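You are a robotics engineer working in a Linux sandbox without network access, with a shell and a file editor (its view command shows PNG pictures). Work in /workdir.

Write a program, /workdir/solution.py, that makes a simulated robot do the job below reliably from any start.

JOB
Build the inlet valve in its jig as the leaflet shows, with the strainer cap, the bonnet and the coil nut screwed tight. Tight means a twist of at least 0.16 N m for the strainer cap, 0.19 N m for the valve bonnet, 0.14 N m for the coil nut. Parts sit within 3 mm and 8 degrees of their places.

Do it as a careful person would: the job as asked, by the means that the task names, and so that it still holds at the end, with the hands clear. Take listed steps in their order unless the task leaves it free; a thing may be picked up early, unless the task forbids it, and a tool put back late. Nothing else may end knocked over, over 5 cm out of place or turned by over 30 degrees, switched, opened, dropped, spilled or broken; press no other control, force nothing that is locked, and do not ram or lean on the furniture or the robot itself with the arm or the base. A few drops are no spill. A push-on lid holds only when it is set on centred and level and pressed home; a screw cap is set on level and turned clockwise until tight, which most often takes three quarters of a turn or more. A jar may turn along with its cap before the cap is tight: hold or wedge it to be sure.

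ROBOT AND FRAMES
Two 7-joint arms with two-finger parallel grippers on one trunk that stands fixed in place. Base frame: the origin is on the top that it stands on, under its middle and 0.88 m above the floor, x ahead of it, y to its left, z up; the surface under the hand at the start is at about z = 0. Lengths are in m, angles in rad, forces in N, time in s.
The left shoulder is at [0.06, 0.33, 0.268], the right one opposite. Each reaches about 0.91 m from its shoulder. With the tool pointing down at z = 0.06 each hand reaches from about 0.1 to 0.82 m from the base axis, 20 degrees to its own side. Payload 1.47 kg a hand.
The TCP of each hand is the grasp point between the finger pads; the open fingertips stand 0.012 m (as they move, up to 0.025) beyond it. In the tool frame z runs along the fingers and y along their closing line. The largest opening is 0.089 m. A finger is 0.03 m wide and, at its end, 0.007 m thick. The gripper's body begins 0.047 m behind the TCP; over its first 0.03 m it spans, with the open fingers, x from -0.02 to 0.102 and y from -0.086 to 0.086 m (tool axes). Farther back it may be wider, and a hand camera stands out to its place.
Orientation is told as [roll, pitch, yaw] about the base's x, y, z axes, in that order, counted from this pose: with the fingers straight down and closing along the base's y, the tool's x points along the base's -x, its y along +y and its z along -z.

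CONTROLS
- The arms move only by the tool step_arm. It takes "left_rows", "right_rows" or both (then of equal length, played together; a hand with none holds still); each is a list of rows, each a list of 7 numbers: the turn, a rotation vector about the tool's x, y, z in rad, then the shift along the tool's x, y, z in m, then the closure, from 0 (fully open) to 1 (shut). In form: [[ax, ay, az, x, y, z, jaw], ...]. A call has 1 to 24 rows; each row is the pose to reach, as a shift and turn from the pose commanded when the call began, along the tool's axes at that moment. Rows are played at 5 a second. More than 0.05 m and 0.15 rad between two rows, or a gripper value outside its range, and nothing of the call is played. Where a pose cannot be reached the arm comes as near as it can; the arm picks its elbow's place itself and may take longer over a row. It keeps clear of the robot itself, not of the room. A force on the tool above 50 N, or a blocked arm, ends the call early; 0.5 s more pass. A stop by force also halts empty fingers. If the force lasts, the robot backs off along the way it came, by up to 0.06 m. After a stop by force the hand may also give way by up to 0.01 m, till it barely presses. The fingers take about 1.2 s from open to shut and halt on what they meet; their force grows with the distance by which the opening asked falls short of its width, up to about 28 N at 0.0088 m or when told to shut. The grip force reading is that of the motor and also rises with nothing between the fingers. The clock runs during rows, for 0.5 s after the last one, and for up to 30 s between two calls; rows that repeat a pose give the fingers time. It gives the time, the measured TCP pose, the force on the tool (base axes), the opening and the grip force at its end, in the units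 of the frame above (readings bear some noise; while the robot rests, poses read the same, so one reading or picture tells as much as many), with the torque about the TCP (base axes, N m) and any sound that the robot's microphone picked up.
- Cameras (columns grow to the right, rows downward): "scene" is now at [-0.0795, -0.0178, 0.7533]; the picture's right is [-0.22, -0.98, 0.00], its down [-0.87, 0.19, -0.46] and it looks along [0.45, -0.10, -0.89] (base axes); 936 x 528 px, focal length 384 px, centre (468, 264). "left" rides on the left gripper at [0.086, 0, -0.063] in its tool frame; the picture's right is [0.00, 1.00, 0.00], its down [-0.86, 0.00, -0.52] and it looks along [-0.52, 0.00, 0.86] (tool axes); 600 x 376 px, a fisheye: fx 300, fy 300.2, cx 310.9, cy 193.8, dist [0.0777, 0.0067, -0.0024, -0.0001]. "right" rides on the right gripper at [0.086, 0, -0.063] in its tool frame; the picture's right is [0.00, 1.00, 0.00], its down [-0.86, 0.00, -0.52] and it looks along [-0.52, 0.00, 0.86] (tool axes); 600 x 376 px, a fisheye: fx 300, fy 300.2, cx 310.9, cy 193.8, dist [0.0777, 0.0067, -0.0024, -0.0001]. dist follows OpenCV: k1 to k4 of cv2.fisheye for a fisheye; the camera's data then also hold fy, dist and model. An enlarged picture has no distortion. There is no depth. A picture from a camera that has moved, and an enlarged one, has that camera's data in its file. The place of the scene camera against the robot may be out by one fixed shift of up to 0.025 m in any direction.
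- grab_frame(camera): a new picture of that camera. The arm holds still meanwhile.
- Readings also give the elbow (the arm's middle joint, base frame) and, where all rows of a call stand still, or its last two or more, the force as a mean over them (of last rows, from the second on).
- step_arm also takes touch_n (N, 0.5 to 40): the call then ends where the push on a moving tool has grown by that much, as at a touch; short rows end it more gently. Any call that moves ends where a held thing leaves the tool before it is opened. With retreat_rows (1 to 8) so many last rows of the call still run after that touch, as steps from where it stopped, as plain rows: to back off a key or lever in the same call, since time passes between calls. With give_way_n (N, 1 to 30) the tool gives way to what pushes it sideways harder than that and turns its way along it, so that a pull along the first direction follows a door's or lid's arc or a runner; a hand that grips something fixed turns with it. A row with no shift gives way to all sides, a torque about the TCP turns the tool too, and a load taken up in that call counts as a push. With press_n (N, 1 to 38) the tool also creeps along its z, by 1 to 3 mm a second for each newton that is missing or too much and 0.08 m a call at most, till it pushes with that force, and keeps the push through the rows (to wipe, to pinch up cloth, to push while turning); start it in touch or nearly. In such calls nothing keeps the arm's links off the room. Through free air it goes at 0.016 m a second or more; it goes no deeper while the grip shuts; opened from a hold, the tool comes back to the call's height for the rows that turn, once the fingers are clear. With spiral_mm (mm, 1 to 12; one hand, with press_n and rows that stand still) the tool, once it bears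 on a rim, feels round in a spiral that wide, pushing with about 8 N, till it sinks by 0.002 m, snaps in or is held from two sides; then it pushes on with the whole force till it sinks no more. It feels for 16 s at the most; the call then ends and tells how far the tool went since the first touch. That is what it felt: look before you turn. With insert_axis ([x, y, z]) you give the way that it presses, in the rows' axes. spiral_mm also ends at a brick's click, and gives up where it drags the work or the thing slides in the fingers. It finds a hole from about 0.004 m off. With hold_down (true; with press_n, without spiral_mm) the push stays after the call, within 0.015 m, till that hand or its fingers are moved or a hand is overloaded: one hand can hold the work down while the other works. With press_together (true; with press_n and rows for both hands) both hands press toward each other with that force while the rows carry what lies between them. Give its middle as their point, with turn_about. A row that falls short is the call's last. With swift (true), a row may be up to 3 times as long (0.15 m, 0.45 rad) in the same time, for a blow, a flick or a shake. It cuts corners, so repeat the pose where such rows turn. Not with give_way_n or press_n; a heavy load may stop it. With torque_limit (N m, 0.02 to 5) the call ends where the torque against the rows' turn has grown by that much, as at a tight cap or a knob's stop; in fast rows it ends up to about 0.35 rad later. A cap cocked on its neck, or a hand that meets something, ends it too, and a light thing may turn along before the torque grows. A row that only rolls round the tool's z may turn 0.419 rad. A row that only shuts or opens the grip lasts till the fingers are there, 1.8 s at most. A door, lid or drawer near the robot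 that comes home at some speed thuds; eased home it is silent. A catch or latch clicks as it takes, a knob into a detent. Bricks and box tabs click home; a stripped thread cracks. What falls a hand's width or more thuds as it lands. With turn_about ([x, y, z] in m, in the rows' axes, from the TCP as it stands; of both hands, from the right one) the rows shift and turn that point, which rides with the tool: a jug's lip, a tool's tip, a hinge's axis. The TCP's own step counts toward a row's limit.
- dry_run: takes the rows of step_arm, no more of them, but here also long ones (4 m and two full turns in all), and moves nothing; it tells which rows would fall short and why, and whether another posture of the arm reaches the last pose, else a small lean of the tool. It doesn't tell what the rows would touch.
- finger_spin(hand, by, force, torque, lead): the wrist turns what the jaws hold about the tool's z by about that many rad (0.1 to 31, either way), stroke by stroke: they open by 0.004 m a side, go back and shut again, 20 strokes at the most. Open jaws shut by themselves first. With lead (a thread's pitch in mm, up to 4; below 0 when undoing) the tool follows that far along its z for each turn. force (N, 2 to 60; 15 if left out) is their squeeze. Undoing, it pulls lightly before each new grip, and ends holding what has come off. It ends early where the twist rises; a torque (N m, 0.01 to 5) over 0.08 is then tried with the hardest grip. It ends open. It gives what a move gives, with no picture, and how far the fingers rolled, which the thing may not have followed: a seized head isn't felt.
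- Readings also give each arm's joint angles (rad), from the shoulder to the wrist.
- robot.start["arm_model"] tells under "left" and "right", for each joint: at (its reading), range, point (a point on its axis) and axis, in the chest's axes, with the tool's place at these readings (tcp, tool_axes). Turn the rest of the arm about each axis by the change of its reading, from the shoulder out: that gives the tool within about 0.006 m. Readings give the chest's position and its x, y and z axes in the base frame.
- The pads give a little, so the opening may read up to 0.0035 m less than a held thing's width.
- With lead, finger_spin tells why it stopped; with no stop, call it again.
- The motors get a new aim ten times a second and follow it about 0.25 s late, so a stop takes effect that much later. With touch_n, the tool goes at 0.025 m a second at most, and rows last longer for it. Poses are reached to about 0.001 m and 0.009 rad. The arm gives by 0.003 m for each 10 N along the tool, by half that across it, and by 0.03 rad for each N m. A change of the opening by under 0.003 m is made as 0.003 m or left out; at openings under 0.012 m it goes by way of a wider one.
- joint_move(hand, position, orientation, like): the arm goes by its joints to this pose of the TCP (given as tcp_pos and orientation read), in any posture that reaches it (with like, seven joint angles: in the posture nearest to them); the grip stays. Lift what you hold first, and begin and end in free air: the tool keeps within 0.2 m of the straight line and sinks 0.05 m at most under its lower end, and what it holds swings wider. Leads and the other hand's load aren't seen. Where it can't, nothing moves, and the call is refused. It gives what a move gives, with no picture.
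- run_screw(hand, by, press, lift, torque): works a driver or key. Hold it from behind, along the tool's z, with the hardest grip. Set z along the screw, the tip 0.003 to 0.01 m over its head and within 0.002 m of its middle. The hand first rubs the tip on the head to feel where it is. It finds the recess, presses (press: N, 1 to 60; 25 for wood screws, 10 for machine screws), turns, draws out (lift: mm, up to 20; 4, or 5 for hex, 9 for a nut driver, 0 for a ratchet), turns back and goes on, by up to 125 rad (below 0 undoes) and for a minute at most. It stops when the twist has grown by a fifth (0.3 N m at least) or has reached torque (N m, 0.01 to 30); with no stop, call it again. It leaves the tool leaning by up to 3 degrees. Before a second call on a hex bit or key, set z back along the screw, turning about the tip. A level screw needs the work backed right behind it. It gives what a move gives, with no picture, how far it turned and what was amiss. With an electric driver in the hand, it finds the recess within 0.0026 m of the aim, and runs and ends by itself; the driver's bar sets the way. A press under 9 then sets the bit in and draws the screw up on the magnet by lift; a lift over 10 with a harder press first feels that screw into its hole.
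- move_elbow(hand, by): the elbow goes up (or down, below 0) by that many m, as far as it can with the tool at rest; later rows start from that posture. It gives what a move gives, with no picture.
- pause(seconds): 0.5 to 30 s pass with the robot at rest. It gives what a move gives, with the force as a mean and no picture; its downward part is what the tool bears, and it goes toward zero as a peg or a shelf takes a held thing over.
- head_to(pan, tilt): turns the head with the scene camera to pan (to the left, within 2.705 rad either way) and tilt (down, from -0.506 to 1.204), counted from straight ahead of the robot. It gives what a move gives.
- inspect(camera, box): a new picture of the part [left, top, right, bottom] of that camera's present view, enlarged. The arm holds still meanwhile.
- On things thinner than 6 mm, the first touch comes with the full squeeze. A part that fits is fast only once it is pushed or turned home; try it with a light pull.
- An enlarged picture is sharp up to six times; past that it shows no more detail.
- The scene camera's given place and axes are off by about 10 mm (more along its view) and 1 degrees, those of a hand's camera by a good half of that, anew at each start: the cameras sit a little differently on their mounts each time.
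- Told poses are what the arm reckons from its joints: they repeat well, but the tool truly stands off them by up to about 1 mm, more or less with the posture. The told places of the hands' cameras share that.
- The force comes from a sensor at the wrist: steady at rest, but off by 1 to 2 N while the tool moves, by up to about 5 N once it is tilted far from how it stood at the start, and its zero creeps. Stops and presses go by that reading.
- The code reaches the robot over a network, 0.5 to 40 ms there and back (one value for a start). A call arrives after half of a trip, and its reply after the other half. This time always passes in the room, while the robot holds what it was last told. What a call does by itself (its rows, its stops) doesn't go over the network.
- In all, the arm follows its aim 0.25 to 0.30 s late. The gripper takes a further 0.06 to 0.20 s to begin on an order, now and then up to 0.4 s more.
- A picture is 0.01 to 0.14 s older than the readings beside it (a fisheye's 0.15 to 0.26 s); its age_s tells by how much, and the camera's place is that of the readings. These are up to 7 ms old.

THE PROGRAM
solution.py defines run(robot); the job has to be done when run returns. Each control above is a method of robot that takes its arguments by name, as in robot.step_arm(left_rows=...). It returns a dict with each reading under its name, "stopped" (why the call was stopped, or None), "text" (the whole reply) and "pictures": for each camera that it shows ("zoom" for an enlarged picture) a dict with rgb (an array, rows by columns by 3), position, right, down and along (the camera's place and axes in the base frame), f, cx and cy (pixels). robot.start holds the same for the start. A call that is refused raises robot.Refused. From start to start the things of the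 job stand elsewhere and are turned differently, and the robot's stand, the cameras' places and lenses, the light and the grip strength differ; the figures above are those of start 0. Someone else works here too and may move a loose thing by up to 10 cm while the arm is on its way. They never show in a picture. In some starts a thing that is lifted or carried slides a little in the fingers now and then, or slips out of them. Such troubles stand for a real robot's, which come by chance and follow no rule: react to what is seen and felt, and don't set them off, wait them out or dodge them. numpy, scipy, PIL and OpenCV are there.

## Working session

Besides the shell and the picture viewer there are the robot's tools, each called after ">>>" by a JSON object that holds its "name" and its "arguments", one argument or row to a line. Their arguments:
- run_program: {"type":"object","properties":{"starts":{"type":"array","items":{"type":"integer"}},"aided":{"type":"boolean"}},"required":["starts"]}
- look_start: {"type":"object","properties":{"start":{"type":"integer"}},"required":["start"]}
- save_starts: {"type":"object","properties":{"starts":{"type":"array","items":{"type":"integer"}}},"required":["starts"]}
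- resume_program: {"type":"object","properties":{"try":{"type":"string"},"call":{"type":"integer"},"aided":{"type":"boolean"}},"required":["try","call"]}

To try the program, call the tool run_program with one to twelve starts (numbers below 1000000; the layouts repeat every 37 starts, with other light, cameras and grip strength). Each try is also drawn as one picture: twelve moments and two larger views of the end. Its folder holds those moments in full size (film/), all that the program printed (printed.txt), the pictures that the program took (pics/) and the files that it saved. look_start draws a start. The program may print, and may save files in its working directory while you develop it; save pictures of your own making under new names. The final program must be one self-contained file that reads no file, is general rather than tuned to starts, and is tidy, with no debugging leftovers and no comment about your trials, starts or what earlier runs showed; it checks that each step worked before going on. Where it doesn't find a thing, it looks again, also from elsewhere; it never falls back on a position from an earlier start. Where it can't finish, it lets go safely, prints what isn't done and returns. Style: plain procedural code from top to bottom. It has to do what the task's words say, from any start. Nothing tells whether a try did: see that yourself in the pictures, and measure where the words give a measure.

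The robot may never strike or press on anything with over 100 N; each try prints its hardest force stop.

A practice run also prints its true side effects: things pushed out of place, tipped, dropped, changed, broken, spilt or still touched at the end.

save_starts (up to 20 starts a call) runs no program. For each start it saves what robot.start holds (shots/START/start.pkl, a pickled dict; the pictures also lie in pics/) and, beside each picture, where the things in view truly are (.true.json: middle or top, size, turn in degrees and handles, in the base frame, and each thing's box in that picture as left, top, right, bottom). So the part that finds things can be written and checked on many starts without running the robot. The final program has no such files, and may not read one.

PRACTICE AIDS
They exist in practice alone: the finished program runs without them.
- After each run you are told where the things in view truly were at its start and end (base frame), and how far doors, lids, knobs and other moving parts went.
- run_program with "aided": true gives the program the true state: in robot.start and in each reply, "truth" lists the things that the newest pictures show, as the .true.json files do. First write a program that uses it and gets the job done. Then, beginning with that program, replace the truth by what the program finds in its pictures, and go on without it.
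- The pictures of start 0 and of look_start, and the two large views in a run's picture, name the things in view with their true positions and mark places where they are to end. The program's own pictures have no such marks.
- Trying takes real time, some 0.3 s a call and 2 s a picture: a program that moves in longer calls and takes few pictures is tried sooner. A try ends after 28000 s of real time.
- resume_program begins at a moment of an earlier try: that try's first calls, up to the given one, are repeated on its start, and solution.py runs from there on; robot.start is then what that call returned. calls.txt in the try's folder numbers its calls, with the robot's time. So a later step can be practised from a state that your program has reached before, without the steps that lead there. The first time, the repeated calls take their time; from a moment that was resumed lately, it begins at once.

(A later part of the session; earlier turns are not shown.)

```bash
cd /workdir && sed -n 521,980p solution.py
```

```text
def postures(hand, poses, style=STYLES[0]):
    """Joint angles of a style for tool poses, and which of them reach."""
    model = cell.robot.start["arm_model"][hand]
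    wrist = poses[..., :3, 3] - 0.25 * poses[..., :3, 2] - model["point"][0]
    angles = np.zeros(wrist.shape[:-1] + (7,)) + style
    angles[..., 0] += np.sign(model["axis"][0][2]) * np.arctan2(wrist[..., 1], wrist[..., 0])
    pose, _, axes = chain(hand, angles)
    level = along(UP, -poses[..., :3, 2])[..., :3, :3] @ pose[..., :3, 0:1]
    sine = (np.cross(level[..., 0], poses[..., :3, 0]) * poses[..., :3, 2]).sum(-1)
    roll = np.arctan2(sine, (level[..., 0] * poses[..., :3, 0]).sum(-1))
    angles[..., 6] = roll * np.sign((axes[..., 6, :] * pose[..., :3, 2]).sum(-1))
    return solve(hand, poses, angles)


def arm_gaps(hand, angles, solids, balls):
    """Distances to each solid from a hand that is covered by the given balls, and from its forearm."""
    pose, points, axes = chain(hand, angles)
    return np.concatenate([gaps(carry_balls(pose, balls), solids), gaps(link_balls(points, axes), solids)], -1)


def moving_balls(hand):
    """Balls that cover a hand as it is now, and what it holds, for moves through free air."""
    balls = padded_hand(opening(hand))
    if cell.held and cell.held.hand == hand:
        balls = np.r_[balls, carry_balls(cell.held.pose, part_balls(PARTS[cell.held.name])) + [0, 0, 0, 4 * MM]]
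    return balls


def waypoints(hand, goal, solids, balls):
    """Postures for a way to a goal to pass: chance ones, ever farther from the straight way, and those it came by."""
    start, chance = joints(hand), np.random.default_rng(0)
    low, high = np.array(cell.robot.start["arm_model"][hand]["range"]).T
    lowest, highest = np.min([EASY[0], start, goal], 0), np.max([EASY[1], start, goal], 0)
    for attempt in range(400):
        if attempt == 150:
            yield from reversed(cell.passed[hand][-20:])
        spread = (0.15 + attempt / 250) * np.array([0.6, 1, 0.5, 1, 0.5, 0.8, 1.5])
        via = start + chance.uniform() * (goal - start) + chance.normal(0, spread)
        via = via.clip(lowest - attempt / 400, highest + attempt / 400).clip(low + 0.1, high - 0.1)
        if chain(hand, via)[0][2, 2] < -0.2 and (arm_gaps(hand, via, solids, balls) > 20 * MM).all():
            yield via


def route(hand, goal, solids):
    """Postures to pass on a clear way to a goal posture; None if no way is found."""
    start, balls = joints(hand), moving_balls(hand)
    least = np.minimum(arm_gaps(hand, np.array([start, goal]), solids, balls).min(0), 0.03)
    least = np.minimum(least - 1 * MM, 0.7 * least)

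    def clear(one, two):
        count = int((np.abs(two - one) * [1, 1, 1, 1, 0.7, 0.7, 0.3]).sum() / 0.04) + 2
        way = np.linspace(one, two, count)
        return all((arm_gaps(hand, part, solids, balls) > least).all()
                   for part in (way[count // 2::count], way[::5], way))

    if clear(start, goal):
        return []
    ahead, behind = [[start]], [[goal]]
    for via in waypoints(hand, goal, solids, balls):
        found = []
        for ways in (ahead, behind):
            nearest = sorted(ways[1:], key=lambda way: length(way[-1] - via))
            way = next((way for way in ways[:1] + nearest[:2] if clear(way[-1], via)), None)
            if way:
                ways.append(way + [via])
            found.append(way)
        if all(found):
            return found[0][1:] + [via] + found[1][:0:-1]
    return None


def swing(hand, pose, angles, halvings=5):
    """Turns an arm's joints straight to a posture, by halves if that is far or refused; tells whether it got there."""
    change = np.abs(angles - joints(hand))
    if change[:6].max() < 0.9:
        try:
            reply = order("joint_move", hand=hand, position=pose[:3, 3].tolist(), like=angles.tolist(),
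                          orientation=Rotation.from_matrix(pose[:3, :3] @ TOOL_DOWN).as_euler("xyz").tolist())
            cell.aim[hand] = tool(hand) if reply["stopped"] else pose
            cell.passed[hand].append(joints(hand))
            if reply["stopped"]:
                raise Trouble(reply["stopped"])
            return np.abs(angles - joints(hand)).max() < 0.5
        except cell.robot.Refused:
            if change.max() < 0.4:
                return False
    middle = (joints(hand) + angles) / 2
    return (halvings > 0 and swing(hand, chain(hand, middle)[0], middle, halvings - 1)
            and swing(hand, pose, angles, halvings - 1))


def ease_away(hand):
    """Takes an arm that stands close to something straight away from it."""
    angles, solids, balls = joints(hand), airspace(hand), moving_balls(hand)
    for _ in range(20):
        room = arm_gaps(hand, angles + 0.01 * np.eye(8, 7, -1), solids, balls)
        if room[0].min() > 0.035:
            break
        crowding = np.exp(-room / 0.008).sum(-1)
        angles = angles + 0.015 * unit(crowding[0] - crowding[1:])
    if length(angles - joints(hand)) > 0.02:
        swing(hand, chain(hand, angles)[0], angles)


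def travel(hand, pose, angles):
    """Moves an arm round the obstacles to a pose in a posture; tells whether it got there."""
    for again in (False, True):
        if again:
            ease_away(hand)
        vias = route(hand, angles, airspace(hand))
        passed = vias is not None and all(swing(hand, chain(hand, via)[0], via) for via in vias)
        if passed and swing(hand, pose, angles):
            return True
    return False


def go_to_best(hand, poses, costs):
    """Takes a hand to the cheapest of the poses that it has room at; gives its number, or None."""
    angles, reached = postures(hand, poses)
    room = arm_gaps(hand, angles, airspace(hand), moving_balls(hand)).min(-1)
    costs = costs + 0.03 * length(angles - joints(hand)) + 2 * length(angles - angles.clip(*EASY))
    costs = costs + 10 * (0.025 - room).clip(0)
    for best in [index for index in costs.argsort() if reached[index] and room[index] > 6 * MM][:4]:
        if travel(hand, poses[best], angles[best]):
            return best
    return None


def park(hand):
    """Takes a hand up and out of the other one's way."""
    poses = pointing_down(PARKING[hand], COMPASS, 0.3)
    if length(tool(hand)[:3, 3] - PARKING[hand]) > 0.01 and go_to_best(hand, poses, 0) is None:
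        raise Trouble(f"the {hand} arm can't get out of the way")
    cell.parked[hand] = joints(hand)


def take_turn(hand):
    """Makes this the hand that works; the other one waits aside."""
    park(other_hand(hand))
    cell.hand = hand


def play(hand, poses, **options):
    """Plays poses as rows of one call; gives the reason if it was stopped."""
    steps = inverse(cell.aim[hand]) @ poses
    rows = np.c_[turn_vector(steps[:, :3, :3]), steps[:, :3, 3], np.full(len(steps), cell.closure[hand])]
    reply = order("step_arm", **{hand + "_rows": rows.tolist()}, **options)
    cell.aim[hand] = poses[-1]
    if reply["stopped"] or "press_n" in options or length(tool(hand)[:3, 3] - poses[-1, :3, 3]) > 3 * MM:
        cell.aim[hand] = tool(hand)
    return reply["stopped"]


def glide(hand, goal, pace=0.025, **options):
    """Moves a hand straight to a pose by so many metres a row; gives the reason if it was stopped."""
    step = inverse(cell.aim[hand]) @ goal
    count = int(max(length(step[:3, 3]) / pace, length(turn_vector(step[:3, :3])) / 0.13)) + 1
    way = between(cell.aim[hand], goal, np.r_[np.arange(1, count + 1) / count, 1])
    for first in range(0, len(way), 24):
        stopped = play(hand, way[first:first + 24], **options)
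        if stopped:
            return stopped
    return None


def set_fingers(hand, width):
    """Drives the fingers to an opening and waits for them."""
    cell.closure[hand] = float(np.clip(1 - width / 0.089, 0, 1))
    play(hand, np.array([cell.aim[hand]] * 3))


# ---------------------------------------------------------------- pictures

CAMERA = frame([0.086, 0, -0.063], turn([0, -0.5411, 0]) @ turn(90 * DEG * UP))  # in tool axes


def fisheye_pixels(lens, points):
    """Pixels of points, given in the axes of a hand camera."""
    off_axis = length(points[..., :2]) + 1e-9
    angle = np.arctan2(off_axis, points[..., 2])
    bent = angle * np.polyval(np.r_[lens["dist"][::-1], 1], angle ** 2)
    return points[..., :2] * (bent / off_axis)[..., None] * [lens["f"], lens["fy"]] + [lens["cx"], lens["cy"]]


def photograph(hand, target, radius):
    """An enlarged picture of the ball around a place, from a hand at rest."""
    lens = cell.robot.start["pictures"][hand]
    local = carry(inverse(tool(hand) @ cell.mount[hand]), target[None])[0]
    half = np.clip(lens["f"] * radius / length(local), 40, 180)
    middle = fisheye_pixels(lens, local).clip(half, np.array(lens["rgb"].shape[1::-1]) - 1 - half)
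    box = np.r_[middle - half, middle + half].round().astype(int).tolist()
    picture = order("inspect", camera=hand, box=box)["pictures"]["zoom"]
    return SimpleNamespace(hand=hand, tool=tool(hand), rgb=picture["rgb"], focal=picture["f"],
                           centre=np.array([picture["cx"], picture["cy"]]), target=target, range=length(local),
                           screens=[])


def look_at(hand, target, radius, distance, side=UP, seen_from=()):
    """A picture of a place from as near the given side and distance as there is room, unlike the views already had."""
    grid = np.meshgrid(COMPASS, [-0.3, 0, 0.27, 0.54, 0.8], distance + np.array([0, 0.02, 0.07]))
    yaws, pitches, distances = (values.ravel() for values in grid)
    poses = pointing_down((0, 0, 0), yaws, pitches)
    cameras = poses @ cell.mount[hand]
    sides = -cameras[:, :3, 2]
    poses = frame(target + distances[:, None] * sides - cameras[:, :3, 3]) @ poses
    costs = length(sides - unit(side)) + 0.3 * (pitches > 0.6) + 8 * (distances - distance)
    for earlier in seen_from:
        costs = costs + 3 * (0.7 - length(sides - unit(earlier - target))).clip(0)
    lines = target + sides[:, None] * np.geomspace(0.008, distance, 25)[:, None]
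    solids = obstacles(hand)
    beside = gaps(dots(target[None]), solids)
    hidden = ((beside.clip(max=0.01) - gaps(dots(lines), solids)) * (beside > 0)).max(-1).clip(0)
    if go_to_best(hand, poses, costs + 100 * hidden) is None:
        return None
    if cell.closure[hand] > 0.01 and gaps(carry_balls(tool(hand), padded_hand(WIDEST)), solids).min() > 0:
        set_fingers(hand, WIDEST)
    else:
        order("pause", seconds=0.5)
    return photograph(hand, target, radius)


def tones(rgb):
    """Logarithms of red/green, blue/green and brightness."""
    red, green, blue = np.moveaxis(np.log(np.float32(rgb) + 15), -1, 0)
    return np.stack([red - green, blue - green, green], -1)


def study(shot, pixel):
    """Maps of the edges and finishes in a picture, at so many metres a pixel."""
    side = min(round(len(shot.rgb) * shot.range / shot.focal / pixel), len(shot.rgb))
    scale = side / len(shot.rgb)
    rgb = cv2.resize(np.float32(shot.rgb), (side, side), interpolation=cv2.INTER_AREA)
    levels = cv2.GaussianBlur(np.log(rgb + 25), (0, 0), 0.7)
    across, down = cv2.Sobel(levels, -1, 1, 0, scale=1 / 8), cv2.Sobel(levels, -1, 0, 1, scale=1 / 8)
    tensor = np.dstack([across ** 2 - down ** 2, 2 * across * down, across ** 2 + down ** 2])
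    tensor = tensor.reshape(side, side, 3, 3).sum(-1)
    grain = max(6 * np.median(tensor[..., 2]), 0.03 ** 2)
    soft = cv2.GaussianBlur(tensor, (0, 0), 0.7)
    colour = tones(rgb) - cell.wood[shot.hand]
    maps = [soft[..., 0] / (soft[..., 2] + grain), soft[..., 1] / (soft[..., 2] + grain)]
    maps += [1 / (1 + ((((colour - mean) / spread) ** 2).sum(-1) / 4) ** 2) for mean, spread in FINISHES.values()]
    busy = cv2.GaussianBlur(soft[..., 2] / (soft[..., 2] + grain), (0, 0), 1.5)
    maps[2 + list(FINISHES).index("steel")] *= (2 * busy).clip(0, 1)  # plain grey is the bench
    return SimpleNamespace(pose=shot.tool @ cell.mount[shot.hand], screens=shot.screens, tensor=tensor,
                           focal=shot.focal * scale, centre=(shot.centre + 0.5) * scale - 0.5,
                           pixel=shot.range / shot.focal / scale, grain=grain, maps=np.float32(maps),
                           foreign=(length(colour[..., :2]) / 0.08 - 1).clip(0, 1))


def project(view, points):
    local = (points - view.pose[:3, 3]) @ view.pose[:3, :3]
    return view.centre + view.focal * local[..., :2] / local[..., 2:]


def rays(view, pixels):
    """Directions from the camera through pixels."""
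    local = np.concatenate([(pixels - view.centre) / view.focal, np.ones(pixels.shape[:-1] + (1,))], -1)
    return unit(local @ view.pose[:3, :3].T)


def in_frame(view, pixels):
    return ((pixels > 1) & (pixels < len(view.tensor) - 2)).all(-1)


def sample(image, pixels):
    flat = np.float32(pixels).reshape(-1, 2)
    padded = np.r_[flat, np.zeros((-len(flat) % 1024, 2), np.float32)].reshape(-1, 1024, 2)
    values = cv2.remap(image, padded, None, cv2.INTER_LINEAR).reshape(-1, *image.shape[2:])
    return values[:len(flat)].reshape(pixels.shape[:-1] + image.shape[2:])


def traced(view, points, ways):
    """Pixels of edge points, the normals there, and how far each piece of edge is foreshortened."""
    pixels = project(view, points)
    step = project(view, points + 0.1 * MM * ways) - pixels
    squarely = length(np.cross(ways, unit(points - view.pose[:3, 3])))
    return pixels, unit(step)[..., ::-1] * [-1, 1], squarely


def doubled(normals):
    """Cosine and sine of twice the normals' angle, which is how the edge maps tell directions."""
    return np.stack([normals[..., 0] ** 2 - normals[..., 1] ** 2, 2 * normals[..., 0] * normals[..., 1]], -1)


def nearest_edges(view, pixels, normals, gate):
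    """How far along its normal each point is from a likely edge of its direction, and how clear that is."""
    steps = np.arange(-np.ceil(gate) - 2, np.ceil(gate) + 2.1)
    tensor = sample(view.tensor, pixels[..., None, :] + steps[:, None] * normals[..., None, :])
    aligned = (tensor[..., :2] * doubled(normals)[..., None, :]).sum(-1)
    power = np.log((aligned + tensor[..., 2]).clip(1e-9))
    before, here, after = power[..., :-2], power[..., 1:-1], power[..., 2:]
    offsets = steps[1:-1] + (0.5 * (before - after) / np.minimum(before - 2 * here + after, -1e-6)).clip(-1, 1)
    clarity = (aligned / (tensor[..., 2] + view.grain))[..., 1:-1].clip(0) * ((here >= before) & (here > after))
    clarity = clarity * np.exp(-(offsets / gate) ** 2)
    best = clarity.argmax(-1)[..., None]
    return np.take_along_axis(offsets, best, -1)[..., 0], np.take_along_axis(clarity, best, -1)[..., 0]


# ---------------------------------------------------------------- fitting outlines

COLOUR_WEIGHT = 0.4  # against edges
FIXED = 1e-6  # the leeway of what is known


def match_maps(part, poses, view, reach):
    """How well each pose matches a view when its picture is shifted by so many pixels at most."""
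    points, ways, seen = outline(part, poses, view)
    pixels, normals, squarely = traced(view, points, ways)
    edges = doubled(normals) * shares(seen * squarely)[..., None]
    skin, facing = surface(part, poses, view)
    layers = np.r_[np.repeat([0, 1], points.shape[1]), 2 + part.skin[:, 5].astype(int)]
    pixels = np.concatenate([pixels, pixels, project(view, skin)], 1)
    weights = np.float32(np.c_[edges[..., 0], edges[..., 1], COLOUR_WEIGHT * shares(facing)] * in_frame(view, pixels))
    padded = np.pad(view.maps, ((0, 0), (reach, reach), (reach, reach)))
    windows = np.lib.stride_tricks.sliding_window_view(padded, (2 * reach + 1, 2 * reach + 1), (1, 2))
    return np.array([np.tensordot(weight[used], windows[layers[used], spots[used, 1], spots[used, 0]], 1)
                     for spots, weight, used in zip(pixels.round().astype(int), weights, weights != 0)])


def slide(part, poses, views, reach):
    """Each pose slid over the bench, by so many pixels at most, to where it matches the views best."""
    steps = np.arange(-reach, reach + 1) * views[0].pixel
    shifts = np.stack(np.meshgrid(steps, steps, 0), -1).reshape(-1, 3)
    shifts = shifts[length(shifts[:, :2]) <= steps[-1]]
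    middle, matches = poses[:, :3, 3].mean(0), 0
    for view in views:
        offsets = (project(view, middle + shifts) - project(view, middle)).round().astype(int)
        most = np.abs(offsets).max()
        matches = matches + match_maps(part, poses, view, most)[:, offsets[:, 1] + most, offsets[:, 0] + most]
    return frame(shifts[matches.argmax(1)]) @ poses, matches.max(1) / len(views)


def shares(weights):
    return weights / (weights.sum(-1, keepdims=True) + 1e-9)


def refine(part, poses, views, freedom, gates=(2.5, 2, 1.5, 1.5)):
    """Poses drawn to the edges in the views; freedom is how far they may readily shift and turn from where they are."""
    anchors = poses
    for gate in gates:
        places, axes = poses[:, :3, 3], poses[:, :3, :3]
        back = np.c_[anchors[:, :3, 3] - places, turn_vector(anchors[:, :3, :3] @ np.swapaxes(axes, 1, 2))]
        normal, pull = np.diag(1 / freedom ** 2), back / freedom ** 2
        for view in views:
            points, ways, seen = outline(part, poses, view)
            pixels, normals, squarely = traced(view, points, ways)
            offsets, clarity = nearest_edges(view, pixels, normals, gate)
            planes = np.concatenate([view.focal * normals, ((view.centre - pixels) * normals).sum(-1)[..., None]], -1)
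            planes = planes @ view.pose[:3, :3].T / ((points - view.pose[:3, 3]) @ view.pose[:3, 2:3])
            slopes = np.concatenate([planes, np.cross(points - places[:, None], planes)], -1)
            weighted = np.swapaxes(slopes * (clarity * seen * squarely * in_frame(view, pixels))[..., None], 1, 2)
            normal, pull = normal + weighted @ slopes, pull + (weighted @ offsets[..., None])[..., 0]
        step = np.linalg.solve(normal, pull[..., None])[..., 0]
        poses = frame(places + step[:, :3], turn(step[:, 3:]) @ axes)
    return poses


def likeness(part, poses, view):
    """For each pose, the share of its edges and the share of its colours that the view bears out."""
    points, ways, seen = outline(part, poses, view)
    pixels, normals, squarely = traced(view, points, ways)
    clarity = nearest_edges(view, pixels, normals, 1.5)[1]
    skin, facing = surface(part, poses, view)
    spots = project(view, skin)
    columns, rows = np.moveaxis(spots.round().astype(int).clip(0, len(view.tensor) - 1), -1, 0)
    colours = view.maps[2 + part.skin[:, 5].astype(int), rows, columns]
    return ((clarity * shares(seen * squarely) * in_frame(view, pixels)).sum(-1),
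            (colours * shares(facing) * in_frame(view, spots)).sum(-1))


def leeway(shift, angle):
    """The freedom of a fit: along and about each axis, or all alike."""
    return np.r_[np.broadcast_to(shift, 3), np.broadcast_to(angle, 3)]


# ---------------------------------------------------------------- finding the bench and the cameras' mounts

VALVE = frame([-0.035, 0.006, 0.0295])  # midway between the middles of the ports, from the board's middle
CALIBRATION_VIEWS = [(31, 180, 0.3), (31, 90, 0.17), (0, 0, 0.2), (31, 0, 0.18), (48, -45, 0.26), (31, -90, 0.17)]
PORTS = {"large port": frame([0, -0.034, 0]), "small port": frame([0, 0.034, 0])}


def fit_sheet(thing, shot, place, slack):
    """The pose on the bench of the board or the leaflet, looked for around a place, and how well it fits."""
    turns = spin(np.arange(-30, 31, 2) * DEG)
    poses = np.concatenate([frame(place + lift * UP) @ turns for lift in (-slack, 0, slack)])
    poses, matches = slide(thing, poses, [study(shot, 4 * MM)], 48)
    poses = poses[np.argsort(-matches)[:6]]
    for pixel in (4 * MM, 2 * MM):
        view = study(shot, pixel)
        poses = refine(thing, poses, [view], leeway([0.02, 0.02, 0.7 * slack], [FIXED, FIXED, 0.1]))
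    edges, colours = likeness(thing, poses, view)
    best = (edges + colours).argmax()
    return raised(poses[best], -poses[best, 2, 3]), edges[best]


def find_sheet(name, thing, place, distance, side):
    """Looks for the board or the leaflet, if need be from several places; gives its pose and the picture."""
    for aside in (0, -0.1, 0.1, -0.2, 0.2):
        target = place + [0, aside, 0]
        shot = look_at("left", target, 0.75 * distance, distance, side)
        if shot:
            pose, fit = fit_sheet(thing, shot, target, 15 * MM)
            if fit > 0.6:
                return pose, shot
    raise Trouble(f"the {name} isn't in sight")


def fit_mount(hand, shots):
    """Works out where a hand's camera sits, and where the valve is, from pictures of the empty ports."""
    def ports(guess):
        return cell.board @ VALVE @ frame([*guess[6:8], 0]) @ spin(guess[8]) @ np.array(list(PORTS.values()))

    def necks(poses):
        return carry(poses, PARTS["large port"].half * UP[None])[:, 0]

    def misses(guess):
        for shot, view in zip(shots, views):
            view.pose = shot.tool @ CAMERA @ nudge(guess[:6])
        errors = [project(view, necks(ports(guess))) - pixels for view, pixels in zip(views, sightings)]
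        return np.ravel(errors) * pixel / MM

    guess = np.zeros(9)
    for pixel, reaches, depths in ((1.2 * MM, (32, 8), np.arange(-24, 25, 8)), (0.6 * MM, (7, 7), [-3, 0, 3]),
                                   (0.3 * MM, (3, 3), [0]), (0.3 * MM, (2, 2), [0])):
        cell.mount[hand] = CAMERA @ nudge(guess[:6])
        views, sightings = [study(shot, pixel) for shot in shots], []
        for view in views:
            found, drift = [], np.zeros(3)
            for name, pose, reach in zip(PORTS, ports(guess), reaches):
                poses = frame(drift + np.outer(depths, view.pose[:3, 2]) * MM) @ pose
                poses, matches = slide(PARTS[name], poses, [view], reach)
                found.append(refine(PARTS[name], poses[[matches.argmax()]], [view], leeway(5 * pixel, 0.5 * DEG))[0])
                drift = found[-1][:3, 3] - pose[:3, 3]
            sightings.append(project(view, necks(np.array(found))))
        guess = least_squares(misses, guess, x_scale=MM, loss="soft_l1", f_scale=0.5 * pixel / MM).x
    cell.mount[hand] = CAMERA @ nudge(guess[:6])
    cell.poses.update(zip(PORTS, ports(guess)))
    return misses(guess).std() * MM


def calibrate(hand):
    """Measures a hand's camera against the valve, from all round."""
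    take_turn(hand)
    target = carry(cell.board @ VALVE, PARTS["large port"].half * UP[None])[0]
    for aside in (0, 45, -30):
        shots = [look_at(hand, target, 0.075, distance, direction(lean * DEG, (heading + aside) * DEG))
                 for lean, heading, distance in CALIBRATION_VIEWS]
        shots = [shot for shot in shots if shot]
        if len(shots) > 4:
            cell.wood[hand] = np.median([tones(shot.rgb[::8, ::8]) for shot in shots], (0, 1, 2))
            if fit_mount(hand, shots) < 0.6 * MM:
                return
        cell.mount[hand] = CAMERA
    raise Trouble(f"the {hand} camera doesn't make out the valve's ports")


def find_bench():
    """Finds the board, the leaflet and the valve, and where the hand cameras sit."""
```

```bash
cd /workdir && sed -n 981,1420p solution.py
```

```text
    cell.board, overview = find_sheet("kit board", BOARD, np.array([0.3, -0.1, BOARD_TOP]), 0.55, UP)
    park("left")
    ease_away("right")
    take_turn("left")
    cell.leaflet, behind = find_sheet("leaflet", LEAFLET, cell.board[:3, 3] + [0.21, 0, 0], 0.48, UP - [0.4, 0, 0])
    calibrate("left")
    cell.board = fit_sheet(BOARD, overview, cell.board[:3, 3] + BOARD_TOP * UP, 1 * MM)[0]
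    cell.leaflet = fit_sheet(LEAFLET, behind, cell.leaflet[:3, 3], 1 * MM)[0]
    calibrate("right")


# ---------------------------------------------------------------- finding the parts

TILES = [(-0.095, -0.175, 0), (0.095, -0.175, 0), (0.095, 0, 0), (0.095, 0.175, 0), (-0.095, 0.175, 0), (-0.095, 0, 0)]
BOARD_LABEL = (-0.136, -0.123, -0.06, 0.06, 0, 0.012)
# What a part may rest on, and how unusual that is: a level floor, the board's edge, the jig, or a floor and a prop.
SUPPORTS = {"floor": 0, "edge": 0.05, "jig": 0.05, "prop": 0.12}
PLAINEST_FIRST = ("coil nut", "valve diaphragm", "valve bonnet", "solenoid coil", "strainer cap", "mesh strainer",
                  "valve plunger", "plunger spring")


def ring_of_axes(tilts, step):
    """Directions at the given tilts, about a step apart."""
    return np.array([direction(lean, yaw) for lean in tilts
                     for yaw in np.linspace(0, 2 * np.pi, int(2 * np.pi * np.sin(lean) / step) + 1, endpoint=False)])


def ground(places):
    """The height of the board or the bench at places."""
    local = carry(inverse(cell.board), np.reshape(places, (-1, 3))).reshape(np.shape(places))
    return BOARD_TOP * (np.abs(local[..., :2]) < BOARD_HALF).all(-1)


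def depth_below(part, poses):
    """How far the lowest point of a part is below its middle."""
    lean = tilt(poses)[..., None]
    return (part.corners[:, 0] * np.sin(lean) - part.corners[:, 1] * np.cos(lean)).max(-1)


def scored(part, poses, views):
    """How well the views bear out each pose."""
    return np.mean([likeness(part, poses, view) for view in views], 0).T @ [1, COLOUR_WEIGHT]


def turned_to_marks(part, poses, views):
    """The best of the poses, either way up, turned about its axis to where the part's marks are seen, if it has any."""
    if not part.marks:
        return poses
    marks = SimpleNamespace(**{**vars(part), "edges": part.edges[-part.marks:], "flanks": part.flanks[:0]})
    both = poses[scored(part, poses, views).argmax()] @ frame(axes=turn([[0, 0, 0], [np.pi, 0, 0]]))
    rings = both[:, None] @ spin(np.arange(120) * 3 * DEG)
    return np.array([ring[scored(marks, ring, views).argmax()] for ring in rings])


def swivelled(part, poses, views, freedom):
    """Closer fits near the best pose and the best one end for end; streaks of light can hold a fit a little askew."""
    poses = poses[np.argsort(-scored(part, poses, views))]
    rivals = poses[[0, np.argmax(poses[:, :3, 2] @ poses[0, :3, 2] < 0)], None]
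    poses = frame(rivals[..., :3, 3], turn(np.outer(np.arange(-6, 7, 2) * DEG, UP)) @ rivals[..., :3, :3])
    poses = np.concatenate([slide(part, row, views, 4)[0] for row in poses])
    return refine(part, poses, views, freedom, (1.5, 1.5))


def unlikely(part, poses, support):
    """A penalty for poses that reach into the valve, the board or the bench, lack support or are upside down."""
    balls = carry_balls(poses, part_balls(part))
    room = gaps(balls, [span_block(cell.board, span) for span in FLOORS])
    misfit = {"edge": np.abs(room).sum(-1), "jig": -room.min(-1)}.get(support, np.abs(room.min(-1)))
    buried = sum(within(PARTS[name], carry(inverse(cell.poses[name]), balls[..., :3])).mean(-1) for name in cell.fitted)
    return SUPPORTS[support] + 0.05 * (misfit / MM - 1.5).clip(0, 6) + 2 * buried + 0.005 * tilt(poses)


def fit_loose(part, shots, place, reach):
    """Poses in which a part may rest or lean near a place, fitted to pictures, and their scores; the best first."""
    coarse, middling, fine = ([study(shot, pixel) for shot in shots]
                              for pixel in (part.pixel, part.size / 30, part.size / 50))
    floors = np.unique(ground(place + polar(part.size + reach / 2, COMPASS, 0)))
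    kinds = [(ring_of_axes([lean], 10 * DEG), floor, "floor") for lean in np.r_[0, part.rests] for floor in floors]
    askew = ring_of_axes(np.arange(15, 170, 15) * DEG, 15 * DEG)
    if len(floors) > 1:
        kinds.append((askew, 0, "edge"))
    if gaps(dots(place[None]), valve_solids()).min() < part.size + 5 * MM:
        kinds += [(askew, floor, "jig") for floor in np.arange(BOARD_TOP, 0.056, 6 * MM)]
    if gaps(dots(place[None]), clutter()).min() < part.size + 5 * MM:
        kinds += [(askew, floor, "prop") for floor in floors]
    found, scores, sightline = [], [], coarse[0].pose[:3, 3] - place
    flat = leeway([5 * MM, 5 * MM, FIXED], [FIXED, FIXED, 5 * DEG])
    for axes, floor, support in kinds:
        if support in ("jig", "prop") and max(scores) > 0.85:
            break
        freedom = flat if support == "floor" else leeway(2 * MM, 5 * DEG)
        poses = along(place * [1, 1, 0], axes)
        poses = raised(poses, floor + depth_below(part, poses))
        if support == "jig":
            poses[:, :2, 3] += np.outer(poses[:, 2, 3] - place[2], sightline[:2] / sightline[2])
        poses, matches = slide(part, poses, coarse, int(reach / coarse[0].pixel))
        poses = poses[np.argsort(-matches)[:8]]
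        poses = np.r_[refine(part, poses, coarse, freedom), slide(part, poses, middling, 6)[0]]
        for views in (middling, fine):
            poses = refine(part, turned_to_marks(part, poses, views), views, freedom)
        if abs(axes[0, 2]) < 0.99:
            poses = np.r_[poses, swivelled(part, poses, fine, freedom)]
        found += list(poses)
        scores += list(scored(part, poses, fine) - unlikely(part, poses, support))
    ranks = np.argsort(scores)[::-1]
    return np.array(found)[ranks], np.array(scores)[ranks]


def valve_solids():
    """The jig and the valve, as far as it is built."""
    solids = [solid for name in cell.fitted for solid in part_solids(name, cell.poses[name])]
    return solids + [span_block(cell.board, span) for span in JIG]


def clutter():
    """What is known to stand on the board and the bench besides the valve."""
    solids = room_solids()[len(FLOORS + JIG):] + body_solids()
    loose = [name for name in cell.poses if name not in cell.fitted]
    return solids + [solid for name in loose for solid in part_solids(name, cell.poses[name])]


def likely_places(part, shot, solids):
    """Places in a picture that have a part's colours and edges of all directions, and how much so."""
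    view = study(shot, max(part.radius / 12, 0.6 * MM))
    eye, side = view.pose[:3, 3], len(view.tensor)

    def places(pixels, height):
        ways = rays(view, pixels)
        return eye + ways * (height - eye[2]) / ways[..., 2:]

    grid = places(np.stack(np.meshgrid(*[(np.arange(80) + 0.5) * side / 80] * 2), -1), BOARD_TOP)[..., None, :]
    lines = dots(grid + unit(eye - grid) * np.r_[0, np.geomspace(0.008, 0.25, 10)][:, None])
    weight = np.where(gaps(lines, [span_block(cell.board, BOARD_LABEL)])[..., 0] > 2 * MM, 1, 0.4)
    weight = cv2.resize(np.float32(weight * (gaps(lines, solids).min(-1) > 3 * MM)), (side, side))
    for finger in carry(shot.tool, finger_balls(WIDEST)[:, :3] * [1.2, 1, 1]).reshape(2, -1, 3):
        hull = cv2.convexHull(np.int32(project(view, finger)))
        cv2.polylines(cv2.fillConvexPoly(weight, hull, 0), [hull], True, 0, side // 30)
    colour = view.maps[2 + np.unique(part.skin[:, 5]).astype(int)].max(0) * view.foreign
    layers = np.dstack([*view.maps[:2], np.hypot(*view.maps[:2]), colour]) * weight[..., None]
    blur = cv2.GaussianBlur(layers, (0, 0), 0.7 * part.radius / view.pixel, borderType=cv2.BORDER_CONSTANT)
    interest = (blur[..., 2] - 0.7 * np.hypot(blur[..., 0], blur[..., 1])) * blur[..., 3]
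    pixels = np.argwhere((interest == cv2.dilate(interest, np.ones((25, 25)))) & (interest > 0.02))
    return zip(interest[tuple(pixels.T)], places(pixels[:, ::-1], BOARD_TOP + 0.5 * part.size))


def spot(part, tiles, solids):
    """Places beside the solids where pictures seem to show a part: clear cases as they come, then doubtful ones."""
    suspects, doubtful = [], []
    likely = [row for tile in tiles for row in likely_places(part, tile, solids)]
    for _, place in sorted(likely, key=lambda row: -row[0]):
        if len(suspects) < 9 and all(length(place - other) > 1.2 * part.size for other in suspects):
            suspects.append(place)
            tile = min(tiles, key=lambda tile: length(tile.target - place))
            poses, scores = fit_loose(part, [tile], place, 0.8 * part.size + 5 * MM)
            if scores[0] > 0.75:
                yield poses[0, :3, 3]
            elif scores[0] > 0.45:
                doubtful.append((scores[0], poses[0, :3, 3]))
    yield from [place for _, place in sorted(doubtful, key=lambda row: -row[0])[:4]]


def survey(sweep):
    """Pictures that cover the board and the bench around it; each sweep is from another side."""
    side = UP + polar(0.4 * (sweep > 0), 2.1 * sweep, 0)
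    places = carry(cell.board, np.array(TILES) * (1 + 0.1 * sweep))
    tiles = [look_at(cell.hand, place, 0.135, 0.36, side) for place in places]
    return [tile for tile in tiles if tile]


def look_round(place, radius, count):
    """Close pictures of a place from different sides, one at a time."""
    eyes = []
    for _ in range(count):
        for hand in (cell.hand, other_hand(cell.hand))[:1 if eyes else 2]:
            take_turn(hand)
            aside = (tool(hand) @ cell.mount[hand])[:3, 3] - place
            shot = look_at(hand, place, radius, 0.17, polar(0.5, np.arctan2(aside[1], aside[0]), 0.86), eyes)
            if shot:
                eyes.append((shot.tool @ cell.mount[hand])[:3, 3])
                yield shot
                break


def measure(name, place):
    """Measures how a part lies near a place; tells whether it is there."""
    part, shots, scores = PARTS[name], [], [0]
    cell.poses.pop(name, None)
    for shot in look_round(place, 1.5 * part.size + 0.015, 3):
        shots.append(shot)
        poses, scores = fit_loose(part, shots, place, 0.6 * part.size + 0.01)
        if scores[0] < 0.55:
            break
    if scores[0] > 0.68:
        cell.poses[name] = poses[0]
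    return name in cell.poses


def find(name, tiles=None):
    """Finds a loose part: where it was last seen, or else anywhere on the bench or the valve."""
    if name in cell.poses and measure(name, cell.poses[name][:3, 3]):
        return
    for sweep in range(4):
        tiles = tiles if tiles and not sweep else survey(sweep)
        for solids in (clutter() + valve_solids(), clutter()):
            if any(measure(name, place) for place in spot(PARTS[name], tiles, solids)):
                return
    raise Trouble(f"the {name} isn't in sight")


# ---------------------------------------------------------------- taking parts and setting them down

HOVER = 0.075  # height over a grasp from which a hand comes down
STRAIGHT_UP = 15 * MM  # the part of that way which is vertical
ROLLS = np.arange(-30, 31, 15) * DEG  # of the jaws about a part's axis, where level jaws have little room
SLACK = 9 * MM  # by how much the fingers stand wider than a part before and after they hold it
SPOTS = [(x, y, BOARD_TOP) for x in np.arange(-0.105, 0.11, 0.035) for y in np.arange(-0.12, 0.19, 0.04)
         if x > 0.02 or y > 0.11 or (x < -0.1 and y > 0.03)]  # where either hand reaches straight down


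def above(poses, height):
    """Tool poses on the way up from the given ones.

    The way is straight up at first; then it leans towards the wrist, and out from under what overhangs the bench.
    """
    if height <= STRAIGHT_UP:
        return raised(poses, height)
    overhangs = [span_block(cell.board, span) for span in FURNITURE if 0.02 < span[4] < 0.1]
    room = gaps(dots(poses[..., None, None, :3, 3] + 0.05 * UP + np.eye(3, k=-1)[:, None] * MM), overhangs).min(-1)
    way = UP - poses[..., :3, 2]
    lean = way[..., :2] / way[..., 2:] + (room[..., 1:] - room[..., :1]) / MM * (1 - room[..., :1] / 0.05).clip(0, 1)
    return frame(np.insert(lean * (height - STRAIGHT_UP), 2, height, -1)) @ poses


def finger_room(poses, width, solids, own=()):
    """The least room for the fingers on their way down past a part's own solids to each pose, and as they shut."""
    room = gaps(carry_balls(poses, finger_balls(width)), solids).min(-1)
    for height in (0, 6 * MM, 14 * MM, 25 * MM, 40 * MM):
        wide = carry_balls(above(poses[room > 0], height), finger_balls(width + SLACK))
        room[room > 0] = np.minimum(room[room > 0], gaps(wide, [*solids, *own]).min(-1))
    return room


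def nearby(solids, places, reach):
    """Those of the solids that are within reach of any of the places."""
    return solids[gaps(dots(np.reshape(places, (-1, 3))), solids) < reach]


def arm_room(hand, poses, width, solids, styles=STYLES[:1]):
    """The least room for the hand and the arm on the way down to each pose, and the posture to come down from.

    The room is -1 where a pose is out of reach.
    """
    room, starts = gaps(carry_balls(poses, hand_balls(width + SLACK)), solids).min(-1), np.zeros((len(poses), 7))
    kept = np.flatnonzero(room > 0)
    if len(kept):
        hovers, reached = postures(hand, above(poses[kept], HOVER), styles[:, None])
        angles, rooms = hovers, arm_gaps(hand, hovers, solids, padded_hand(width + SLACK)).min(-1) - 5 * MM
        for height in (HOVER / 2, 0):
            angles, there = solve(hand, above(poses[kept], height), angles)
            rooms = np.minimum(rooms, arm_gaps(hand, angles, solids, hand_balls(width + SLACK)).min(-1))
            reached &= there & (np.abs(angles[..., 6]) < 2.9)
        rooms[~reached] = -1
        best = (shortfall(rooms, 2 * MM, 15 * MM) + contortion(hovers)).argmin(0), np.arange(len(kept))
        room[kept], starts[kept] = rooms[best], hovers[best]
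    return room, starts


def contortion(angles):
    """A cost for postures in which the upper arm or the forearm is twisted."""
    return 0.08 * (angles[..., 2] ** 2 + angles[..., 4] ** 2)


def shortfall(room, least, ample):
    """A cost that grows from nothing at ample room to 1 at the least, below which it is endless."""
    return np.where(room > least, ((ample - room) / (ample - least)).clip(0) ** 2, np.inf)


def bites(name):
    """Lines along which level jaws may shut on a part: the width, the tool's yaws and the line that the pads get.

    They run across its stretches; a part that lies flat may also be taken by its ends, if only to be moved.
    """
    part, pose = PARTS[name], cell.poses[name]
    yaws = COMPASS if np.sin(tilt(pose)) < 0.05 else np.arctan2(pose[1, 2], pose[0, 2]) + np.array([0, np.pi])
    for radius, low, high in part.grips[part.grips[:, 0] > 5 * MM]:
        yield 2 * radius, yaws, np.outer(np.arange(low + MM / 2, high, MM), UP)
    if abs(tilt(pose) - 90 * DEG) < 5 * DEG:
        for skew in np.arange(30, 180, 30) * DEG:
            width = 2 * (part.radius * abs(np.cos(skew)) + part.half * np.sin(skew))
            yield width, yaws + skew, np.zeros((8 if np.sin(skew) > 0.9 else 4, 3))


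def holds(name, width, yaws, line):
    """Tool poses at which the pads cover some of a line through a part, and how much of it."""
    part, pose, tip, span = PARTS[name], cell.poses[name], fingertip(width), np.ptp(line[:, 2]) / 2
    pitches, step = np.arange(-45, 71, 15 if len(yaws) > 2 else 5) * DEG, 2 * MM + 0.04 * part.size
    tools = pointing_down(carry(pose, line).mean(0), *np.meshgrid(yaws, pitches)).reshape(-1, 1, 4, 4)
    steps = np.meshgrid(np.arange(-0.016 - span, 0.016 + span, step), 0, np.arange(-span, 0.02 + span, step) - tip)
    tools = (tools @ frame(np.stack(steps, -1).reshape(-1, 3))).reshape(-1, 4, 4)
    lowest = carry(tools, finger_balls(width)[[0, 8], :3])[..., 2].min(-1)
    sunk = pose[2, 3] - depth_below(part, pose) + 1.9 * MM - lowest
    tools = raised(tools, sunk.clip(0))[sunk < step]
    x, _, z = np.moveaxis(carry(inverse(tools) @ pose, line), -1, 0)
    overlap = ((np.abs(x) < 13.5 * MM) & (z < tip - 1 * MM) & (z > tip - 0.03)).sum(-1) * MM
    return tools[overlap > 3.5 * MM], overlap[overlap > 3.5 * MM]


def endwise(held):
    """Whether poses in the hand are those of a part that is held by its ends."""
    return np.abs(held[..., 1, 2]) > 0.3


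def grasps(name, rolls):
    """Ways to take a part as it lies, with room for the fingers: tool poses, widths and costs.

    The jaws are level, or rolled about the part's axis by the given angles.
    """
    pose, found = cell.poses[name], []
    near = nearby(obstacles(cell.hand, [name]), pose[:3, 3], 0.09)
    for width, yaws, line in bites(name):
        level, overlap = holds(name, width, yaws, line)
        for roll in rolls:
            tools = pose @ spin(roll) @ inverse(pose) @ level
            costs = shortfall(finger_room(tools, width, near, part_solids(name, pose)), 0.4 * MM, 3.5 * MM) + abs(roll)
            costs = costs + shortfall(overlap, 3 * MM, 14 * MM) + 10 * length((inverse(tools) @ pose)[:, :3, 3])
            found.append((tools, np.full(len(costs), width), costs + 0.3 * np.arccos(-tools[:, 2, 2].clip(-1))))
    tools, widths, costs = (np.concatenate(column) for column in zip(*found))
    return tools[costs < np.inf], widths[costs < np.inf], costs[costs < np.inf]


def settings(name, held, widths, leans):
    """For each way of holding a part, the best tool pose that sets it down at one of the tilts, and its cost.

    The poses are those over the origin of a level floor. Where the hand has too little room, a part is let go a
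    little over the floor or, if it has a broad foot, a little askew.
    """
    part = PARTS[name]
    upright = np.where(endwise(held), 90 * DEG, np.arctan2(held[:, 0, 2], -held[:, 2, 2]))
    askew = 0.55 * np.arctan2(part.grips[part.grips[:, 1].argmin(), 0], part.half)
    options = [(lean * side, 0) for lean in leans for side in (-1, 1)]
    options += [(share * askew, 2 * share ** 2) for share in np.linspace(-1, 1, 7) if 0 in leans and askew > 13 * DEG]
    pitches = (upright + np.array(options)[:, :1] + np.pi) % (2 * np.pi) - np.pi
    tools = pointing_down((0, 0, 0), 0, pitches)
    tools = frame(depth_below(part, tools @ held)[..., None] * UP - (tools @ held)[..., :3, 3]) @ tools
    fingers, body = np.zeros((2, *pitches.shape))
    for width in np.unique(widths):
        for room, balls in ((fingers, finger_balls(width)[[0, 8]]), (body, hand_balls(width + SLACK))):
            room[:, widths == width] = (tools[:, widths == width, 2] @ np.c_[balls[:, :3], np.ones(len(balls))].T
                                        - balls[:, 3]).min(-1)
    fall = (1 * MM - np.minimum(fingers, body)).clip(0)
    costs = 0.3 * np.abs(pitches) + np.array(options)[:, 1:] + (fall / (2.5 * MM)) ** 2
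    costs += shortfall(fingers + fall, 0.9 * MM, 4 * MM) + shortfall(body + fall, 0.9 * MM, 15 * MM)
    costs[(fall > 8 * MM) | (endwise(held) & (np.abs(pitches) > 0.1))] = np.inf
    return raised(tools, fall)[costs.argmin(0), np.arange(len(held))], costs.min(0)


def places_for(hand, name, setting, held, width):
    """Tool poses that set a part down on free spots of the board, and their costs."""
    solids = obstacles(hand, [name])
    tools = (frame(carry(cell.board, np.array(SPOTS)))[:, None] @ spin(COMPASS) @ setting).reshape(-1, 4, 4)
    near = nearby(solids[2:], tools[::len(COMPASS), :3, 3], 0.1)
    costs = shortfall(gaps(carry_balls(tools @ held, part_balls(PARTS[name])[::3]), near).min(-1), 12 * MM, 35 * MM)
    tools, costs = tools[costs < np.inf], costs[costs < np.inf]
    costs = costs + shortfall(finger_room(tools, width, near), 4 * MM, 12 * MM)
    costs = costs + shortfall(arm_room(hand, tools, width, solids[2:])[0], 5 * MM, 30 * MM)
    return tools[costs < np.inf], costs[costs < np.inf]


def mistrust(hand, tools):
    """A cost for grasps that are like one that has failed."""
    return sum(2.0 * (length((tools - failed.grasp)[:, :3].swapaxes(1, 2)) @ [1, 0, 1, 10] < 0.45)
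               for failed in cell.failed if failed.hand == hand)


def moves(name, leans, rolls=(0.0,)):
    """Ways to take a part and set it down on the board at one of the tilts; the best first."""
    pose, picks, found = cell.poses[name], [], []
    tools, widths, costs = grasps(name, rolls)
    if not len(tools):
        return []
    held = inverse(tools) @ pose
    setting, setting_costs = settings(name, held, widths, leans)
    costs = costs + setting_costs
    ranks = costs.argsort()[:np.isfinite(costs).sum()]
    kinds = np.c_[tools[ranks, :3, 2], tools[ranks, :3, 0], widths[ranks]].round(2) + 0.0
    ranks = ranks[np.unique(kinds, axis=0, return_index=True)[1]]
    for hand in HANDS:
        for width in np.unique(widths[ranks]):
            alike = ranks[widths[ranks] == width]
            room, starts = arm_room(hand, tools[alike], width, obstacles(hand, [name]), STYLES)
            totals = costs[alike] + shortfall(room, 2 * MM, 15 * MM) + contortion(starts) + mistrust(hand, tools[alike])
            picks += [(totals[row] + 0.1 * (hand != cell.hand), hand, alike[row], starts[row])
                      for row in np.flatnonzero(totals < np.inf)]
    for total, hand, best, start in sorted(picks, key=lambda row: row[0])[:16]:
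        if not found or total + 0.3 < min(move.cost for move in found):
            places, place_costs = places_for(hand, name, setting[best], held[best], widths[best])
            rests = places @ held[best]
            rests[:, 2, 3] = BOARD_TOP + depth_below(PARTS[name], rests)
            found += [SimpleNamespace(name=name, hand=hand, grasp=tools[best], width=widths[best], posture=start,
                                      leans=leans, rest=rest,
                                      cost=total + cost + length(rest[:3, 3] - pose[:3, 3]))
                      for rest, cost in zip(rests, place_costs)]
    return sorted(found, key=lambda move: move.cost)


def sight(name, shot, reach=8 * MM):
    """Corrects where a part stands by one picture; tells whether the picture bears it out."""
    part, poses = PARTS[name], cell.poses[name][None]
    shot.screens = [(PARTS[other], cell.poses[other]) for other in cell.fitted if other != name]
    poses = np.r_[poses, slide(part, poses, [study(shot, part.pixel)], int(reach / part.pixel))[0]]
    for pixel in (part.size / 30, part.size / 60):
        views = [study(shot, pixel)]
        poses = np.concatenate([slide(part, pose[None], views, 4)[0] for pose in poses])
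    poses = refine(part, poses, views, leeway([3 * MM, 3 * MM, FIXED], [FIXED, FIXED, 2 * DEG]))
    scores = scored(part, poses, views)
    if scores.max() > 0.6:
        cell.poses[name] = poses[scores.argmax()]
    return scores.max() > 0.6


def glance(hand, name):
    """Looks at a part from where the hand is; tells whether it is about where it was."""
    order("pause", seconds=0.5)
    return sight(name, photograph(hand, cell.poses[name][:3, 3], 1.5 * PARTS[name].size + 0.015))


def fit_held(shot, held):
    """The poses between the fingers that suit a picture best, if the part has stayed and if it has moved; and scores.

    The pads let a part slide and swing only along them; one picture tells little about the distance from the camera.
    """
    part, place, axes = PARTS[held.name], held.pose[:3, 3], held.pose[:3, :3]
    stayed = frame(place + np.outer(np.arange(-3, 4) * MM, unit(place - cell.mount[held.hand][:3, 3])), axes)
    swings, slides = (grid.reshape(-1, 1) for grid in np.meshgrid(np.arange(-32, 33, 4) * DEG, np.arange(-14, 15) * MM))
    moved = frame(place + slides * UP, turn(swings * [0, 1, 0]) @ axes)
    middling, fine = [study(shot, part.size / 30)], [study(shot, part.size / 60)]
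    moved = moved[np.argsort(-scored(part, moved, middling))[:8]]
    for views in (middling, fine):
        stayed = refine(part, stayed, views, leeway([0.1 * MM, FIXED, 0.1 * MM], [FIXED, 0.2 * DEG, FIXED]), (1.5,))
        moved = refine(part, moved, views, leeway([1 * MM, FIXED, 2 * MM], [FIXED, 5 * DEG, FIXED]))
```

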